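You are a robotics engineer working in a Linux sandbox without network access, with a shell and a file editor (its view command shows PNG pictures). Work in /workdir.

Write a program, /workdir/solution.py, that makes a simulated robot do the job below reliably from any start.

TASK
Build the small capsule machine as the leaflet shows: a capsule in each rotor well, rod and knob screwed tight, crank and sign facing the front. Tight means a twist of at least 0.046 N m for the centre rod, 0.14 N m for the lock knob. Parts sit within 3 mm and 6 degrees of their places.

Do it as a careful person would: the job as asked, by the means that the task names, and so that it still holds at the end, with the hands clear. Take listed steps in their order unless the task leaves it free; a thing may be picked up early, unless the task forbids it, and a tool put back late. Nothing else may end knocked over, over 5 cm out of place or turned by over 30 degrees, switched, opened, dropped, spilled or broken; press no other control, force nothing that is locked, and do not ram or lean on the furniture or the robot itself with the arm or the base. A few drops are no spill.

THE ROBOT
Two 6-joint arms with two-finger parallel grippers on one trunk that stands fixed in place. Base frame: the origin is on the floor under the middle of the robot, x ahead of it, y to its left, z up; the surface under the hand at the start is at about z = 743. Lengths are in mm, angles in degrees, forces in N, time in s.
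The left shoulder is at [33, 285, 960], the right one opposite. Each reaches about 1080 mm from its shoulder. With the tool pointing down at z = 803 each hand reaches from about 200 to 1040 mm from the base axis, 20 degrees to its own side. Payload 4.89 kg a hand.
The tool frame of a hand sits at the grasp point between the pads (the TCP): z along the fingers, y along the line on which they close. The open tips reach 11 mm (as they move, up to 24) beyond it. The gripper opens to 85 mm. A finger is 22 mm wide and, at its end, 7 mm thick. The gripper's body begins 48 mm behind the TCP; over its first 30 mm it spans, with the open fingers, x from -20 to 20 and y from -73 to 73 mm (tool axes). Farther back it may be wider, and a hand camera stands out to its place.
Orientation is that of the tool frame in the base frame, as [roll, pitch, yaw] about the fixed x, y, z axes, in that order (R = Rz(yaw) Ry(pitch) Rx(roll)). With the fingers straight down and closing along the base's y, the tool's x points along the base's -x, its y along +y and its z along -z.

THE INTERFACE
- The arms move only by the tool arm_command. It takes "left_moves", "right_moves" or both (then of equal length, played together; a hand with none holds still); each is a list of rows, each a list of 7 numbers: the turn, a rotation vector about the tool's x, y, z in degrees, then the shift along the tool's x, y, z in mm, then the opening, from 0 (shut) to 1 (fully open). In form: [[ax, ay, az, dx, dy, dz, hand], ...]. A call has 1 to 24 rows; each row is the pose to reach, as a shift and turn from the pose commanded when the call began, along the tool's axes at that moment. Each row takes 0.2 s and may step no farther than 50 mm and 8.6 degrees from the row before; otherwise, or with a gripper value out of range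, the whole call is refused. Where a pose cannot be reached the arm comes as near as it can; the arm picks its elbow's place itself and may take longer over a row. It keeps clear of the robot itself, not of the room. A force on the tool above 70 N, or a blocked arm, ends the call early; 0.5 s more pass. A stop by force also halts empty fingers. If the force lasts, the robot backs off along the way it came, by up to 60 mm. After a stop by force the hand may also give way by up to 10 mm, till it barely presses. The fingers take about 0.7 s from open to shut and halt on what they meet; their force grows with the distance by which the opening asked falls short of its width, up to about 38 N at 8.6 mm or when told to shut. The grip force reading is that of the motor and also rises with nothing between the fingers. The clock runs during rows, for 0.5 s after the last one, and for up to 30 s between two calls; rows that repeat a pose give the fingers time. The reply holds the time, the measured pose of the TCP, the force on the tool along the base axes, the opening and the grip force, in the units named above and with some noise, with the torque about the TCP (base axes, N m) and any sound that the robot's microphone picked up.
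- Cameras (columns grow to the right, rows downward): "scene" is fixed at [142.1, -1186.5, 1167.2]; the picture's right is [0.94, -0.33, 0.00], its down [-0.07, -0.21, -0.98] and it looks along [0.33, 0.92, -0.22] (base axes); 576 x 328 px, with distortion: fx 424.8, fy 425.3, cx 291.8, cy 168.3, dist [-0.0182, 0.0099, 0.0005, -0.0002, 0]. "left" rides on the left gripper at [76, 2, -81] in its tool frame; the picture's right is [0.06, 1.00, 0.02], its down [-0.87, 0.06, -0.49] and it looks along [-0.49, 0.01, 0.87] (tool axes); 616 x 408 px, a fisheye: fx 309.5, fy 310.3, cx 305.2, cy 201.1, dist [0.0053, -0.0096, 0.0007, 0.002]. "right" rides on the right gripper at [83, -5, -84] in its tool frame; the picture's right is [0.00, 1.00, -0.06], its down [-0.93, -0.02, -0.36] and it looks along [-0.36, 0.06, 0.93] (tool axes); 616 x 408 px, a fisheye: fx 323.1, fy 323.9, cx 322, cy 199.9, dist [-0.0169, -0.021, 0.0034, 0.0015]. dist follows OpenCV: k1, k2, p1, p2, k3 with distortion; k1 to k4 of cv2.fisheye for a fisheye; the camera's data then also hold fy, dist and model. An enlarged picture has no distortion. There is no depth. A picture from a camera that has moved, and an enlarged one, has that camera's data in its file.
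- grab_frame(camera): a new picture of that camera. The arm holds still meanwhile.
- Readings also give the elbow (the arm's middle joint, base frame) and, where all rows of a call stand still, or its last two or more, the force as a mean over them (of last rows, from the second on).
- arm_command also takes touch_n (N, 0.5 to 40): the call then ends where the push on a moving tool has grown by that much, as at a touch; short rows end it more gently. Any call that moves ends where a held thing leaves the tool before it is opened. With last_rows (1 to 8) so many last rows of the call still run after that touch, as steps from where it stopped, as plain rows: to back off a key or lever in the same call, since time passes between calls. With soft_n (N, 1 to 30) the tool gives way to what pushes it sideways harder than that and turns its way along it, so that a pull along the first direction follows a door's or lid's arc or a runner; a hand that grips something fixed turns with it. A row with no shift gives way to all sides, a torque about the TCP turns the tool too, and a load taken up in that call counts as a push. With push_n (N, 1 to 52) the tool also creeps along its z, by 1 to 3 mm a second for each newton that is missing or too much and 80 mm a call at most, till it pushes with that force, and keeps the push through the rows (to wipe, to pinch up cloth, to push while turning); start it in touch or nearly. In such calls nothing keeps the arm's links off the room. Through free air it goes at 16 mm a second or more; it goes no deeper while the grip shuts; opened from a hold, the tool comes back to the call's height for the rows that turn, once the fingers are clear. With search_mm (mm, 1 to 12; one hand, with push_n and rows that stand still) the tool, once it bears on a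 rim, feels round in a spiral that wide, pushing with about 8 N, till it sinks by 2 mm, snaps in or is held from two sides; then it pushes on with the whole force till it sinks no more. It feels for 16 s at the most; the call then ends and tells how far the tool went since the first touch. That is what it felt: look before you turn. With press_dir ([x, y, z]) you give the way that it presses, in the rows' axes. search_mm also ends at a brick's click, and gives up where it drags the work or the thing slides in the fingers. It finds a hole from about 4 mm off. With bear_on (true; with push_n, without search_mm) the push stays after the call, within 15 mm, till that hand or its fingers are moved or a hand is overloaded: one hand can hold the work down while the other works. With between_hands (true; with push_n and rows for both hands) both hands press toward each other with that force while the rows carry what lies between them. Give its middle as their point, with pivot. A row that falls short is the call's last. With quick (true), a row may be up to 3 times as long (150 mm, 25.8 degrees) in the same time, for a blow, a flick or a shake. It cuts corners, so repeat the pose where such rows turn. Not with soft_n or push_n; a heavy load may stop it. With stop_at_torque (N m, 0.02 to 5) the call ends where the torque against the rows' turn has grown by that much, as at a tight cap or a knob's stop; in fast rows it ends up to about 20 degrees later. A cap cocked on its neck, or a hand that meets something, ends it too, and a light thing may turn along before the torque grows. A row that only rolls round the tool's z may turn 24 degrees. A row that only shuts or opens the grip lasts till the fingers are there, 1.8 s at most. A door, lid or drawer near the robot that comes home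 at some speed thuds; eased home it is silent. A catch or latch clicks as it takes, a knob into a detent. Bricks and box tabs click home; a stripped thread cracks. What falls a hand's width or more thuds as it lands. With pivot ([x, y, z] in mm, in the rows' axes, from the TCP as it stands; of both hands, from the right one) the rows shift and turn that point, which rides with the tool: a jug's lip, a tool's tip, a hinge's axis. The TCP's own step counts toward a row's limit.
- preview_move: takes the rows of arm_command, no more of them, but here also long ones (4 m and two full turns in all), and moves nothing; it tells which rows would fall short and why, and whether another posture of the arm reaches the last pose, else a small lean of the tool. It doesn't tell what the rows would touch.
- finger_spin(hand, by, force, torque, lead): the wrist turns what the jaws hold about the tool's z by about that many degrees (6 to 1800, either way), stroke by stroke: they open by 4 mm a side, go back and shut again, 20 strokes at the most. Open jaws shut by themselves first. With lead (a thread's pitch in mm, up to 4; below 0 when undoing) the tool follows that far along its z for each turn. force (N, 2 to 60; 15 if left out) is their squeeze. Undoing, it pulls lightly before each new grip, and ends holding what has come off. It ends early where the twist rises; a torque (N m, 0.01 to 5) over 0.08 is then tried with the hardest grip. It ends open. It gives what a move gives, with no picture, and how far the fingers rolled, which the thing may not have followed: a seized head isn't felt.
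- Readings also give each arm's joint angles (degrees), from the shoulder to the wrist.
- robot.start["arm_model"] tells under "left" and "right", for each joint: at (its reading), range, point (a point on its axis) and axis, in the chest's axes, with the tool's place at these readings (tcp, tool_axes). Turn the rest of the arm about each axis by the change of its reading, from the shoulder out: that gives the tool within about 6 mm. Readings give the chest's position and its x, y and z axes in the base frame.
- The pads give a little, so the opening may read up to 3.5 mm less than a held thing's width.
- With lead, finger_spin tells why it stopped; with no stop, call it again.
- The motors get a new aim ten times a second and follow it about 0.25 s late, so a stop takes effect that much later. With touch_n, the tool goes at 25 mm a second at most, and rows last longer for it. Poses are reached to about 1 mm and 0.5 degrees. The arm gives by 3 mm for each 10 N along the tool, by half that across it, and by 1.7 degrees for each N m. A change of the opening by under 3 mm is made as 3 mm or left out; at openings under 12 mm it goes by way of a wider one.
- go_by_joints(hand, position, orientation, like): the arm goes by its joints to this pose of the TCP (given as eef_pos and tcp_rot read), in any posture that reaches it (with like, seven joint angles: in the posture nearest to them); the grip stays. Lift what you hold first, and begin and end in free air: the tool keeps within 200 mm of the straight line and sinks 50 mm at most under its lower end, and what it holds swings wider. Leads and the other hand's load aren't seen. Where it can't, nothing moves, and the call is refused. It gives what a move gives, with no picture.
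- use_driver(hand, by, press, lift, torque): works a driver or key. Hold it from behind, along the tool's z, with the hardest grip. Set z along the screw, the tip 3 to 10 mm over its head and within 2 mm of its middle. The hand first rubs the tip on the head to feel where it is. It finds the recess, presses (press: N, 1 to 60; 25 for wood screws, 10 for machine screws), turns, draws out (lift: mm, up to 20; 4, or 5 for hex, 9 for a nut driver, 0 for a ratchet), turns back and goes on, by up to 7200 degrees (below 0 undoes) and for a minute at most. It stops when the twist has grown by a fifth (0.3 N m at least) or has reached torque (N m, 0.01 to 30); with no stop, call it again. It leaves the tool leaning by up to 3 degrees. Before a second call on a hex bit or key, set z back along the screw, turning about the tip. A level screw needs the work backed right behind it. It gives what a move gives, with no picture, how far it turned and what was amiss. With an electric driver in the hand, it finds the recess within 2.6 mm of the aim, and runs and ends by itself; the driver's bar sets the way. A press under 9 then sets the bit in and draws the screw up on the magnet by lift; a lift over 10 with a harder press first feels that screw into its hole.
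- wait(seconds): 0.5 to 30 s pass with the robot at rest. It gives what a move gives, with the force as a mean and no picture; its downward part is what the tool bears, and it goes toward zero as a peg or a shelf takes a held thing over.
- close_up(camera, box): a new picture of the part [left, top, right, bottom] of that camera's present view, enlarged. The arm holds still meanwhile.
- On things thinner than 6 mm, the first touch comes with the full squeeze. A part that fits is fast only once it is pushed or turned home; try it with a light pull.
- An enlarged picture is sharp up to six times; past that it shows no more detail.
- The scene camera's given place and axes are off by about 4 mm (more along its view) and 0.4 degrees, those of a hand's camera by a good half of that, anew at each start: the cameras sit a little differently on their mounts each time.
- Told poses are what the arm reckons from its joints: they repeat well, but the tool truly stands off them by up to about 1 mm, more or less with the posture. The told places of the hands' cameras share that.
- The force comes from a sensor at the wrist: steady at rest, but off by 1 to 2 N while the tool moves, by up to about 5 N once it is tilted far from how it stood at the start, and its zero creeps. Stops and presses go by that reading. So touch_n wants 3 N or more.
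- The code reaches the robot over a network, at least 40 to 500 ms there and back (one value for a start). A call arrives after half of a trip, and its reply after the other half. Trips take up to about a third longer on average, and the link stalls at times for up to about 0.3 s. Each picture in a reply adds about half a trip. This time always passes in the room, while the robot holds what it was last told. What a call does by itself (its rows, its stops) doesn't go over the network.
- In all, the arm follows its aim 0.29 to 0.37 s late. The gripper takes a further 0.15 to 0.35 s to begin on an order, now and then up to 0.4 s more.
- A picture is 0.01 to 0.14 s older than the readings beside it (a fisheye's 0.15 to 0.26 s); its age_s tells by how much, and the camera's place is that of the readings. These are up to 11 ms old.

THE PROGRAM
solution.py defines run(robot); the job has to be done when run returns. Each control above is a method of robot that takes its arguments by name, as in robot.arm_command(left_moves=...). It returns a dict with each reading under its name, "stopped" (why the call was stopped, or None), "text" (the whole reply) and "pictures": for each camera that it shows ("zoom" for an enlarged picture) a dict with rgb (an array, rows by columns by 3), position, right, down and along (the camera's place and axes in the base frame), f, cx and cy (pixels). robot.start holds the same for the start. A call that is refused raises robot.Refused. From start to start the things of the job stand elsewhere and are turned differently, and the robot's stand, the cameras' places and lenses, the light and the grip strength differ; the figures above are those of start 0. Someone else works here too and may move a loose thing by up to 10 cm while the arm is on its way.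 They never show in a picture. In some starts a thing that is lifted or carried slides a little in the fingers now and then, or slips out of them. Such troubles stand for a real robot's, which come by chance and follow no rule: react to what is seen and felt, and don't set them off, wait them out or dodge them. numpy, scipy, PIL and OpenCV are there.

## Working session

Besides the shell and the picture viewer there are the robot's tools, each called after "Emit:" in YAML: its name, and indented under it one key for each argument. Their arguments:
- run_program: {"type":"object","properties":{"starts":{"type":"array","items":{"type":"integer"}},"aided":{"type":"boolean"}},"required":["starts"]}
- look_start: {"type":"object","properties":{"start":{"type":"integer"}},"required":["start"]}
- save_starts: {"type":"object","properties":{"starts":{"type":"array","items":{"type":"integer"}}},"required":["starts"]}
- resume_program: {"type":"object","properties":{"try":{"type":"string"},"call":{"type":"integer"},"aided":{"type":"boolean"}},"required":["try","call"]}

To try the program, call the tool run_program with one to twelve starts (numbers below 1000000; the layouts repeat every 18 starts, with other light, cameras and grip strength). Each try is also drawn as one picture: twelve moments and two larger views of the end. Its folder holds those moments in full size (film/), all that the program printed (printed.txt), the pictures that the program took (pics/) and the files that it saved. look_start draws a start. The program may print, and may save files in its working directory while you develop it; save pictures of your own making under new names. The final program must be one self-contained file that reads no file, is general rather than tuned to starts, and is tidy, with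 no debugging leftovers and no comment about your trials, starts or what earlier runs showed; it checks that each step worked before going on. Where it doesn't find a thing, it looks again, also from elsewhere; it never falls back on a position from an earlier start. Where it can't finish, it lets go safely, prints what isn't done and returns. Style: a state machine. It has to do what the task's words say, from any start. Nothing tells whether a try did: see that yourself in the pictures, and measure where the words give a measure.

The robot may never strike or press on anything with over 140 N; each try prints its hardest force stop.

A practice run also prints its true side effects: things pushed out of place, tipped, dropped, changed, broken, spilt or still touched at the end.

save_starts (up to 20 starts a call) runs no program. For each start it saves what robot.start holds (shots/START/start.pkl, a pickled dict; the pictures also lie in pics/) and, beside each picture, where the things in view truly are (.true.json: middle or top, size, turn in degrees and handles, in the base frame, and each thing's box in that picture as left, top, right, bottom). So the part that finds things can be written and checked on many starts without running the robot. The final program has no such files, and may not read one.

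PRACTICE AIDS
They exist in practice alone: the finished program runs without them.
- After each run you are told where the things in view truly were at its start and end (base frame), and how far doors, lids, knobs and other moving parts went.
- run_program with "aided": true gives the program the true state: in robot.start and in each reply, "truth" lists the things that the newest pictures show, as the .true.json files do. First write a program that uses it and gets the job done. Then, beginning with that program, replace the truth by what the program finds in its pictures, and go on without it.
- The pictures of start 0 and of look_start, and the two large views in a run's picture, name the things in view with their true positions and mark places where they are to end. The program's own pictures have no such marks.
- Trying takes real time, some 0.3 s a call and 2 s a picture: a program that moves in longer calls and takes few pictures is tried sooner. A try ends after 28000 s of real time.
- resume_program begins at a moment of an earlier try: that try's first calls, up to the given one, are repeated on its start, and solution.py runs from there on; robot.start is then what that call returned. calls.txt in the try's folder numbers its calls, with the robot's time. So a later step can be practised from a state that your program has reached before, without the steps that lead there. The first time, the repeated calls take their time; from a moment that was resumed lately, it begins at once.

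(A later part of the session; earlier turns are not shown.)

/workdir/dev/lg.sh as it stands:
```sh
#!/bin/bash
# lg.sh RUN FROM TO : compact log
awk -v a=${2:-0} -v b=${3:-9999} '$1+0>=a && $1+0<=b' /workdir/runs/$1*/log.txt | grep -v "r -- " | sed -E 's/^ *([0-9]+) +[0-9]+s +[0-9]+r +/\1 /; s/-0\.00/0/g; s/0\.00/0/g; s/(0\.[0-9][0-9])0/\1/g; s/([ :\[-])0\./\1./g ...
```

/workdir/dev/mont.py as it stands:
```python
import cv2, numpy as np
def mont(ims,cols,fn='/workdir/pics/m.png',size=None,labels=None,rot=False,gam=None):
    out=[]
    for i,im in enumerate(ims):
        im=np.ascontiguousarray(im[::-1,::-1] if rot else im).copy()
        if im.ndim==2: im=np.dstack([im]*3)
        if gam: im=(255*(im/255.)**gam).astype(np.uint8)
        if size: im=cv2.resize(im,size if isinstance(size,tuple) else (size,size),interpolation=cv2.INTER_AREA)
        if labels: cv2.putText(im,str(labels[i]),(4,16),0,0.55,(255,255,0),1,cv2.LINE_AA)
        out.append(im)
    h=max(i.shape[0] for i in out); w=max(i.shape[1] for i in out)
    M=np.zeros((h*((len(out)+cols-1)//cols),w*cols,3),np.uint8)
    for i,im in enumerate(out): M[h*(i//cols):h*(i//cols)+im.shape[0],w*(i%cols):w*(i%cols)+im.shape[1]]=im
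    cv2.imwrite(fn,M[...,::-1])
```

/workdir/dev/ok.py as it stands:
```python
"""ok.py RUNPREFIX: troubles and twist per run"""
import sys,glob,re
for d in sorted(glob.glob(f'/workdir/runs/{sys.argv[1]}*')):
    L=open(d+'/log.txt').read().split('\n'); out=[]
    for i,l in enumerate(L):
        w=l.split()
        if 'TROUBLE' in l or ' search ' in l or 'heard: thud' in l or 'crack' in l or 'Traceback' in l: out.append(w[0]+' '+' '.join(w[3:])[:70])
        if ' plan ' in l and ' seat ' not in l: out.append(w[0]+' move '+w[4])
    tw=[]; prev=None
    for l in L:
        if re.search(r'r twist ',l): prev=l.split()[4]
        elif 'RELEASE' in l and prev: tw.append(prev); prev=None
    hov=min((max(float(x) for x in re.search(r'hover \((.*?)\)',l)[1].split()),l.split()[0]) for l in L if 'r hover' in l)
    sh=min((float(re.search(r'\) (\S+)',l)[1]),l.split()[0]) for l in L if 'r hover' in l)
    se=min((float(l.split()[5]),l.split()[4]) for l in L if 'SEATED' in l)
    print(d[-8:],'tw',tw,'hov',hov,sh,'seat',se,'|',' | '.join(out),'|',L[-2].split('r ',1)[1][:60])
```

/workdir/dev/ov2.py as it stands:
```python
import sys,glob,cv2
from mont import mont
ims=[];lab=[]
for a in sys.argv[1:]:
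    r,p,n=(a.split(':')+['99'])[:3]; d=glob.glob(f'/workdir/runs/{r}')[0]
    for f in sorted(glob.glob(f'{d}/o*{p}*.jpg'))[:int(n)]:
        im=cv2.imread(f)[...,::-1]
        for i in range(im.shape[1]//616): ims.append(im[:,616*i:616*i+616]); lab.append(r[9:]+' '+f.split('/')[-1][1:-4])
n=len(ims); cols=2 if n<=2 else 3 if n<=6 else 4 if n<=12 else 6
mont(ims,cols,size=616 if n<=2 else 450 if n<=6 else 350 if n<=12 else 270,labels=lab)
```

Emit:
run_program:
  starts: [120,121,122,123,124,125]

```text
start 120: the program ran to its end; ended at 1074 s after 355 calls; force stops 0; side effects: none; picture: runs/021_start120/film.png
truly, at the start (base frame, mm): machine housing middle [577.0, 23.0, 791.0], turned -93.0 degrees; prize scoop middle [446.0, -13.0, 747.0], turned 106.0 degrees; coin plate middle [509.0, -456.0, 745.0], turned 41.0 degrees; capsule rotor middle [380.0, 149.0, 750.0], turned -14.0 degrees; mini capsule middle [477.0, 266.0, 749.0], turned 112.0 degrees; mini capsule middle [550.0, 262.0, 758.0], turned -159.0 degrees; mini capsule middle [542.0, 226.0, 758.0], turned 175.0 degrees; mini capsule middle [534.0, 189.0, 758.0], turned -65.0 degrees; rotor guard middle [414.0, 344.0, 746.0], turned -129.0 degrees; capsule hopper middle [609.0, -139.0, 777.0], turned -148.0 degrees; hopper cover middle [809.0, -288.0, 747.0], turned 84.0 degrees; header sign middle [507.0, -259.0, 764.0], turned 131.0 degrees; centre rod middle [526.0, 153.0, 786.0], turned 69.0 degrees; lock knob middle [362.0, 382.0, 746.0], turned 147.0 degrees; leaflet middle [726.0, 401.0, 875.0], turned -68.0 degrees; capsule holder middle [543.0, 231.0, 744.0], turned -103.0 degrees
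truly, at the end (base frame, mm): machine housing middle [577.0, 23.0, 791.0], turned -93.0 degrees; prize scoop middle [540.0, 25.0, 752.0], turned 87.0 degrees; coin plate middle [512.0, 26.0, 797.0], turned -93.0 degrees; capsule rotor middle [581.0, 23.0, 834.0], turned -3.0 degrees; mini capsule middle [582.0, 53.0, 833.0], turned 34.0 degrees; mini capsule middle [612.0, 21.0, 833.0], turned 166.0 degrees; mini capsule middle [551.0, 25.0, 833.0], turned 158.0 degrees; mini capsule middle [580.0, -8.0, 833.0], turned -139.0 degrees; rotor guard middle [581.0, 22.0, 859.0], turned -174.0 degrees; capsule hopper middle [581.0, 22.0, 861.0], turned 177.0 degrees; hopper cover middle [581.0, 22.0, 908.0], turned -93.0 degrees; header sign middle [623.0, 20.0, 931.0], turned -93.0 degrees; centre rod middle [581.0, 23.0, 884.0], turned 31.0 degrees; lock knob middle [581.0, 23.0, 929.0], turned -108.0 degrees; slotted holder middle [480.0, -228.0, 744.0], turned -49.0 degrees; capsule holder middle [544.0, 231.0, 744.0], turned -103.0 degrees
The machine is built.

start 121: the program ran to its end; ended at 1166 s after 341 calls; force stops 0; side effects: none; picture: runs/021_start121/film.png
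truly, at the start (base frame, mm): machine housing middle [653.0, 92.0, 793.0], turned 35.0 degrees; prize scoop middle [414.0, 412.0, 751.0], turned -136.0 degrees; coin plate middle [506.0, 17.0, 748.0], turned 174.0 degrees; capsule rotor middle [492.0, 279.0, 753.0], turned -112.0 degrees; mini capsule middle [641.0, 430.0, 760.0], turned -7.0 degrees; mini capsule middle [635.0, 394.0, 760.0], turned -142.0 degrees; mini capsule middle [628.0, 358.0, 760.0], turned 69.0 degrees; mini capsule middle [622.0, 322.0, 760.0], turned -151.0 degrees; rotor guard middle [436.0, 110.0, 749.0], turned -28.0 degrees; capsule hopper middle [643.0, -97.0, 780.0], turned 49.0 degrees; hopper cover middle [624.0, -278.0, 750.0], turned 111.0 degrees; header sign middle [441.0, -281.0, 767.0], turned 96.0 degrees; centre rod middle [616.0, 286.0, 788.0], turned 0.0 degrees; lock knob middle [512.0, 396.0, 749.0], turned -95.0 degrees; capsule holder middle [630.0, 364.0, 747.0], turned -100.0 degrees; leaflet middle [904.0, 309.0, 866.0], turned -82.0 degrees
truly, at the end (base frame, mm): machine housing middle [640.0, 120.0, 793.0], turned 61.0 degrees; prize scoop middle [673.0, 103.0, 755.0], turned -118.0 degrees; coin plate middle [695.0, 90.0, 798.0], turned 61.0 degrees; capsule rotor middle [637.0, 121.0, 835.0], turned -118.0 degrees; mini capsule middle [663.0, 108.0, 834.0], turned -51.0 degrees; mini capsule middle [610.0, 136.0, 834.0], turned 173.0 degrees; mini capsule middle [652.0, 148.0, 834.0], turned 86.0 degrees; mini capsule middle [623.0, 95.0, 834.0], turned -122.0 degrees; rotor guard middle [637.0, 121.0, 859.0], turned -14.0 degrees; capsule hopper middle [637.0, 121.0, 861.0], turned 62.0 degrees; hopper cover middle [637.0, 122.0, 907.0], turned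 62.0 degrees; header sign middle [601.0, 140.0, 930.0], turned 62.0 degrees; centre rod middle [637.0, 122.0, 883.0], turned 82.0 degrees; lock knob middle [637.0, 122.0, 927.0], turned -116.0 degrees; slotted holder middle [436.0, -241.0, 747.0], turned -84.0 degrees; capsule holder middle [630.0, 362.0, 747.0], turned -101.0 degrees
The machine is built.

start 122: the program ran to its end; ended at 1461 s after 479 calls; force stops 0; side effects: none; picture: runs/021_start122/film.png
truly, at the start (base frame, mm): machine housing middle [746.0, 124.0, 789.0], turned -156.0 degrees; prize scoop middle [783.0, -283.0, 745.0], turned -125.0 degrees; coin plate middle [563.0, -78.0, 742.0], turned 80.0 degrees; capsule rotor middle [605.0, 93.0, 748.0], turned -89.0 degrees; mini capsule middle [625.0, 351.0, 755.0], turned 61.0 degrees; mini capsule middle [632.0, 314.0, 755.0], turned -71.0 degrees; mini capsule middle [638.0, 277.0, 755.0], turned -125.0 degrees; mini capsule middle [645.0, 239.0, 755.0], turned 120.0 degrees; rotor guard middle [489.0, 385.0, 743.0], turned 160.0 degrees; capsule hopper middle [545.0, -286.0, 775.0], turned -77.0 degrees; hopper cover middle [927.0, -261.0, 744.0], turned -43.0 degrees; header sign middle [652.0, -302.0, 762.0], turned 98.0 degrees; centre rod middle [651.0, 202.0, 783.0], turned 70.0 degrees; lock knob middle [499.0, 287.0, 743.0], turned -56.0 degrees; slotted holder middle [646.0, -261.0, 741.0], turned -82.0 degrees; capsule holder middle [637.0, 282.0, 741.0], turned -80.0 degrees
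truly, at the end (base frame, mm): machine housing middle [763.0, -28.0, 789.0], turned -130.0 degrees; prize scoop middle [733.0, -3.0, 750.0], turned 50.0 degrees; coin plate middle [713.0, 14.0, 794.0], turned -130.0 degrees; capsule rotor middle [766.0, -31.0, 832.0], turned -130.0 degrees; mini capsule middle [743.0, -10.0, 831.0], turned 23.0 degrees; mini capsule middle [747.0, -55.0, 831.0], turned -78.0 degrees; mini capsule middle [789.0, -50.0, 831.0], turned -138.0 degrees; mini capsule middle [787.0, -8.0, 831.0], turned 70.0 degrees; rotor guard middle [766.0, -31.0, 857.0], turned 92.0 degrees; capsule hopper middle [766.0, -31.0, 860.0], turned -130.0 degrees; hopper cover middle [766.0, -31.0, 907.0], turned -131.0 degrees; header sign middle [799.0, -58.0, 931.0], turned -131.0 degrees; centre rod middle [766.0, -30.0, 882.0], turned -109.0 degrees; lock knob middle [766.0, -30.0, 928.0], turned -91.0 degrees; capsule holder middle [640.0, 281.0, 741.0], turned -79.0 degrees; slotted holder middle [646.0, -261.0, 741.0], turned -82.0 degrees
CARRY: the knob slipped out of the fingers
CHECK: the knob is not on its seat
The machine is built.

start 123: the program ran to its end; ended at 1135 s after 371 calls; force stops 0; side effects: none; picture: runs/021_start123/film.png
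truly, at the start (base frame, mm): machine housing middle [595.0, -28.0, 797.0], turned -145.0 degrees; prize scoop middle [836.0, -92.0, 755.0], turned -154.0 degrees; coin plate middle [653.0, -203.0, 752.0], turned -88.0 degrees; capsule rotor middle [517.0, 151.0, 757.0], turned -109.0 degrees; mini capsule middle [772.0, 266.0, 764.0], turned 63.0 degrees; mini capsule middle [759.0, 232.0, 764.0], turned -81.0 degrees; mini capsule middle [747.0, 198.0, 764.0], turned -81.0 degrees; mini capsule middle [735.0, 165.0, 764.0], turned 99.0 degrees; rotor guard middle [570.0, 313.0, 753.0], turned 56.0 degrees; capsule hopper middle [799.0, -274.0, 783.0], turned 175.0 degrees; hopper cover middle [776.0, -485.0, 754.0], turned -55.0 degrees; header sign middle [559.0, -383.0, 771.0], turned 60.0 degrees; centre rod middle [722.0, 131.0, 792.0], turned -130.0 degrees; lock knob middle [489.0, 229.0, 753.0], turned -55.0 degrees; slotted holder middle [579.0, -349.0, 751.0], turned -120.0 degrees; capsule holder middle [749.0, 204.0, 751.0], turned -110.0 degrees
truly, at the end (base frame, mm): machine housing middle [565.0, -43.0, 797.0], turned -116.0 degrees; prize scoop middle [533.0, -26.0, 759.0], turned -116.0 degrees; coin plate middle [510.0, -15.0, 802.0], turned -116.0 degrees; capsule rotor middle [569.0, -44.0, 838.0], turned -116.0 degrees; mini capsule middle [582.0, -17.0, 837.0], turned 59.0 degrees; mini capsule middle [556.0, -70.0, 837.0], turned -171.0 degrees; mini capsule middle [596.0, -57.0, 837.0], turned -135.0 degrees; mini capsule middle [543.0, -31.0, 837.0], turned 58.0 degrees; rotor guard middle [569.0, -45.0, 861.0], turned 27.0 degrees; capsule hopper middle [569.0, -44.0, 864.0], turned -116.0 degrees; hopper cover middle [569.0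, -44.0, 909.0], turned -117.0 degrees; header sign middle [604.0, -62.0, 931.0], turned -117.0 degrees; lock knob middle [569.0, -44.0, 929.0], turned 31.0 degrees; slotted holder middle [579.0, -349.0, 751.0], turned -120.0 degrees
CARRY: the cover slipped out of the fingers
The machine is built.

start 124: the program ran to its end; ended at 542 s after 195 calls; force stops 0; side effects: none; picture: runs/021_start124/film.png
truly, at the start (base frame, mm): machine housing middle [437.0, -161.0, 800.0], turned -148.0 degrees; prize scoop middle [605.0, -139.0, 757.0], turned -43.0 degrees; coin plate middle [426.0, -283.0, 755.0], turned -14.0 degrees; capsule rotor middle [461.0, 56.0, 760.0], turned -149.0 degrees; mini capsule middle [633.0, 174.0, 767.0], turned 155.0 degrees; mini capsule middle [635.0, 137.0, 767.0], turned -135.0 degrees; mini capsule middle [637.0, 101.0, 767.0], turned -3.0 degrees; mini capsule middle [639.0, 65.0, 767.0], turned -19.0 degrees; rotor guard middle [397.0, 232.0, 756.0], turned 13.0 degrees; capsule hopper middle [595.0, -321.0, 786.0], turned 29.0 degrees; hopper cover middle [635.0, -557.0, 756.0], turned 68.0 degrees; header sign middle [385.0, -451.0, 774.0], turned 62.0 degrees; centre rod middle [641.0, 29.0, 794.0], turned 59.0 degrees; lock knob middle [504.0, 187.0, 756.0], turned -117.0 degrees; capsule holder middle [637.0, 107.0, 754.0], turned -87.0 degrees; slotted holder middle [403.0, -416.0, 754.0], turned -118.0 degrees
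truly, at the end (base frame, mm): machine housing middle [440.0, -164.0, 800.0], turned -151.0 degrees; prize scoop middle [421.0, -131.0, 762.0], turned -148.0 degrees; coin plate middle [409.0, -110.0, 805.0], turned -151.0 degrees; capsule rotor middle [461.0, 56.0, 760.0], turned -149.0 degrees; mini capsule middle [633.0, 174.0, 767.0], turned 155.0 degrees; mini capsule middle [635.0, 137.0, 767.0], turned -135.0 degrees; mini capsule middle [637.0, 101.0, 767.0], turned -3.0 degrees; mini capsule middle [639.0, 65.0, 767.0], turned -19.0 degrees; rotor guard middle [397.0, 232.0, 756.0], turned 13.0 degrees; capsule hopper middle [595.0, -321.0, 786.0], turned 29.0 degrees; hopper cover middle [635.0, -557.0, 756.0], turned 68.0 degrees; header sign middle [385.0, -451.0, 774.0], turned 62.0 degrees; centre rod middle [641.0, 29.0, 794.0], turned 59.0 degrees; lock knob middle [504.0, 187.0, 756.0], turned -117.0 degrees; slotted holder middle [403.0, -416.0, 754.0], turned -118.0 degrees
CHECK: the scoop is not on its seat
Not seen: scoop
Not seen: scoop
Not seen: scoop
Not seen: scoop
Not seen: scoop
Not seen: scoop
Not seen: scoop
Not done: scoop, rotor, rod, capsule, capsule, capsule, capsule, guard, hopper, cover, knob, sign

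start 125: the program ran to its end; ended at 1013 s after 347 calls; force stops 0; side effects: none; picture: runs/021_start125/film.png
truly, at the start (base frame, mm): machine housing middle [715.0, 100.0, 802.0], turned 159.0 degrees; prize scoop middle [547.0, -1.0, 760.0], turned -140.0 degrees; coin plate middle [507.0, -138.0, 758.0], turned -70.0 degrees; capsule rotor middle [935.0, -196.0, 763.0], turned -68.0 degrees; mini capsule middle [632.0, 396.0, 770.0], turned -115.0 degrees; mini capsule middle [643.0, 363.0, 770.0], turned 92.0 degrees; mini capsule middle [655.0, 329.0, 770.0], turned 164.0 degrees; mini capsule middle [666.0, 295.0, 770.0], turned -154.0 degrees; rotor guard middle [512.0, 362.0, 758.0], turned -170.0 degrees; capsule hopper middle [747.0, -58.0, 789.0], turned -173.0 degrees; hopper cover middle [464.0, 232.0, 759.0], turned -172.0 degrees; header sign middle [567.0, -298.0, 776.0], turned 86.0 degrees; centre rod middle [677.0, 262.0, 797.0], turned 55.0 degrees; lock knob middle [462.0, 328.0, 759.0], turned -29.0 degrees; leaflet middle [837.0, 472.0, 880.0], turned -94.0 degrees; capsule holder middle [653.0, 334.0, 757.0], turned -71.0 degrees
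truly, at the end (base frame, mm): machine housing middle [661.0, 101.0, 802.0], turned -141.0 degrees; prize scoop middle [639.0, 129.0, 765.0], turned -141.0 degrees; coin plate middle [622.0, 149.0, 807.0], turned -141.0 degrees; capsule rotor middle [664.0, 98.0, 842.0], turned -51.0 degrees; mini capsule middle [645.0, 121.0, 842.0], turned -168.0 degrees; mini capsule middle [682.0, 76.0, 842.0], turned 83.0 degrees; mini capsule middle [686.0, 117.0, 842.0], turned -149.0 degrees; mini capsule middle [641.0, 81.0, 842.0], turned -135.0 degrees; rotor guard middle [664.0, 98.0, 866.0], turned 162.0 degrees; capsule hopper middle [664.0, 98.0, 868.0], turned -141.0 degrees; hopper cover middle [664.0, 98.0, 912.0], turned -141.0 degrees; header sign middle [689.0, 68.0, 935.0], turned -141.0 degrees; centre rod middle [664.0, 99.0, 889.0], turned 138.0 degrees; lock knob middle [664.0, 99.0, 933.0], turned -6.0 degrees; slotted holder middle [570.0, -259.0, 757.0], turned -94.0 degrees; capsule holder middle [650.0, 327.0, 757.0], turned -73.0 degrees
The machine is built.
```

```bash
cd /workdir; python3 dev/ok.py 021; dev/lg.sh 021_start124 56 115 170 | grep -v "find [^s]\|find sign\|things"; dev/lg.sh 021_start122 290 460 170 | grep -v "find [^k]\|things\|twist"; grep -h "r pushed" runs/021*/log.txt | cut -c17-; cd dev; python3 ov2.py 021_start124:work_scoop 021_start124:check_scoop 021_start122:check_knob
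```

```text
start120 tw ['0.150', '0.290'] hov (0.4, '102') (0.725, '102') seat (0.564, 'plate') | 256 move knob | end; left to do: () cpu 111.2
start121 tw ['0.210', '0.310'] hov (0.414, '115') (0.5, '179') seat (0.697, 'knob') | 36 move housing | 252 search 1.538 [-1.25 0.26 1.54 -1.85 -0.75 -4.92] [-1.60 1.80 7.50] | end; left to do: () cpu 117.4
start122 tw ['0.350', '0.300', '0.310'] hov (0.314, '142') (0.384, '309') seat (0.179, 'knob') | 36 move housing | 178 search -3.7 [1.49 0.85 -3.73 0.04 0.67 0.45] [-0.30 0.00 1.60] | 276 search 0.193 [1.25 -1.69 0.19 -0.56 -0.21 -0.04] [0.90 -0.80 6.20] | 288 > arm_command (heard: thud stopped in row 8 (left hand): the held thin | 288 TROUBLE the knob slipped out of the fingers | 309 move knob | 412 TROUBLE the knob is not on its seat | end; left to do: () cpu 197.9
start123 tw ['0.220', '0.320'] hov (0.434, '113') (0.694, '308') seat (0.652, 'knob') | 36 move housing | 254 search -0.140 [-0.74 -0.73 -0.14 -0.21 -0.03 0.49] [-0.20 -0.60 0.00] | 266 > arm_command (heard: thud stopped in row 16 (right hand): the held th | 266 TROUBLE the cover slipped out of the fingers | 301 search -0.101 [0.24 1.30 -0.10 1.52 -0.55 -0.63] [-1.50 3.80 6.00] | end; left to do: () cpu 151.2
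start124 tw [] hov (0.611, '42') (0.938, '61') seat (0.536, 'scoop') | 81 TROUBLE the scoop is not on its seat | end; left to do: (scoop rotor rod capsule capsule capsule ca
start125 tw ['0.150', '0.340'] hov (0.418, '114') (0.71, '114') seat (0.626, 'plate') | 36 move housing | end; left to do: () cpu 111.0
58 machine (1.010 .797) [.13 -.35 -.14 -.04] [-.45 -1.10 -.92]
58 SEATED plate .584 .551 [-.48 .34 .32 .89 -.06 -.07]
58 plan scoop right seat 2.0 71.6 [0 -9.65 1.24]
61 hover (0.611 .411) .938 [-.56 -.68 -.73 0 0 .23]
64 grip 53.2 53.6 [.50 -.24 -.11] [.90 .10 .30]
69 machine (0.804 .708) [-.38 -1.63 1.14 .41] [-1.72 -.20 .22]
69 in hand .671 .519 [-.38 -.69 .81 -.19 .19 -.01]
72 machine (0.946 .60) [-.13 1.11 .69 -.28] [-.84 -1.06 .02]
72 in hand .758 .521 [.05 .63 .44 -.34 -.34 .03]
73 insert .274 [-.49 .27 .25] [-1.70 -.90 .30]
78 push .583
81 machine (0.703 .71) [2.13 5.32 .37 -2.33] [-.61 -1.32 -.54]
81 SEATED scoop .536 .453 [-4.55 .51 -2.07 0 0 0]
81 TROUBLE the scoop is not on its seat
97 housing .549 ([440.51 -168.59 746.73] -150.7 .956)
97 find scoop ((0.06 0 0) (0.04 0 15) (0.04 0 0) (0.04 -180 10))
113 housing .539 ([440.06 -168.63 746.74] -151.0 .956)
113 find scoop ((0.07 -180 0) (0.06 180 17) (0.05 0 0) (0.04 0 11))
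304 housing .484 ([761.25 -42.14 732.79] -96.5 1.000)
304 find knob ((0.33 0 0) (0.23 90 1) (0.17 0 0) (0.07 0 85))
304 plan knob left seat 00 47.0 [0 0 5.00]
309 hover (0.319 .196 .163 .232 .231 .159 .137 .217 .343 .263 .142 .216 .295 .31 .223 .143 .238 .457 .434 .098) .384 [-7.32 -6.29 14.65 51.84 91.29 91.29]
309 plan knob left over 00 47.0 [0 0 0]
314 hover (0.493 .405 .251) .384 [.68 -.06 -.54 0 -1.01 0]
317 grip 27.6 29.0 [-.40 -.42 -.04] [-.10 -.10 -.20]
323 in hand .545 .547 [-.07 -1.91 -.48 -4.30 -.46 .03]
323 offered .75 [-.03 .04 -.06 0 0 0]
326 grip 28.4 29.0 [.36 .07 -.08] [-.50 -.50 -.90]
333 machine (0.70 .692) [-.49 .53 -.70 -.68] [-1.11 2.31 1.12]
333 in hand .632 .441 [.67 -.49 .22 .32 -1.33 0]
336 machine (0.678 .757) [-.04 -.07 -.51 -.03] [-1.23 2.65 1.50]
336 in hand .637 .393 [-.27 0 .89 -.26 .25 0]
337 > arm_command (stopped in row 6 (right hand): touch)
337 insert -.106 [.11 -.38 -.11] [-.70 1.90 .40]
360 > finger_spin (fingers rolled: 950.0 strokes: 6)
412 machine (0.707 .659) [-11.55 -3.81 -1.09 -30.26] [-1.07 -.95 -1.27]
412 SEATED knob .179 .319 [1.65 .31 11.70 .24 -.16 0]
412 TROUBLE the knob is not on its seat
428 housing .419 ([765.33 -30.37 733.09] -126.7 1.000)
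428 find knob ((0.45 0 185) (0.20 0 174) (0.06 90 17) (0.05 0 18))
428 plan knob right seat 00 47.0 [0 0 5.00]
433 hover (0.564 .318 .236 .218 .237 .199 .337 .236 .261 .288 .335 .373 .389 .334 .276 .204 .405 .409 .253 .24) .729 [.08 .68 -.95 0 0 19.20]
436 grip 29.6 29.0 [-.04 .06 -.18] [1.00 .70 .80]
438 machine (0.762 .784) [-.62 .47 -1.28 -.18] [-.35 2.14 .45]
438 in hand .739 .491 [.22 .63 -.92 1.03 -.35 -.01]
439 > arm_command (stopped in row 2 (right hand): touch)
441 machine (0.716 .77) [.16 -.28 -1.03 -1.74] [-.24 2.23 .69]
441 in hand .718 .463 [.02 .03 .29 -.16 .02 0]
442 > arm_command (stopped in row 3 (right hand): touch)
442 insert -6.8 [-.11 .81 -6.76] [1.70 1.20 -.50]
453 machine (0.725 .815) [-.17 -.06 -1.08 -1.92] [-.42 2.28 .61]
453 SEATED knob .628 .574 [.29 .73 -.88 .36 -.07 .01]
453 plan sign right seat 00 21.0 [0 0 0]
458 hover (0.556 .05 .44 .051) .623 [.77 .36 -1.48 0 0 .32]
 pushed 4.8 [-1.56 -0.19 4.81 -0.02 0.97 -0.01] [-2.00 1.50 5.20]
 pushed 14.0 [-0.15 -0.02 13.98 -0.10 -0.17 -0.05] [-0.60 -0.10 6.00]
 pushed 5.6 [0.60 0.52 5.59 0.80 0.09 -0.05] [-1.20 -0.10 5.10]
 pushed 5.7 [0.70 -0.78 5.73 -0.01 -0.03 -0.11] [-1.70 -0.90 6.10]
 pushed 4.8 [0.24 -0.77 4.78 -0.35 -0.39 -0.23] [-0.20 -0.50 4.60]
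 pushed -1.230 [0.01 0.26 -1.23 0.68 0.38 0.04] [-0.80 1.40 6.80]
```

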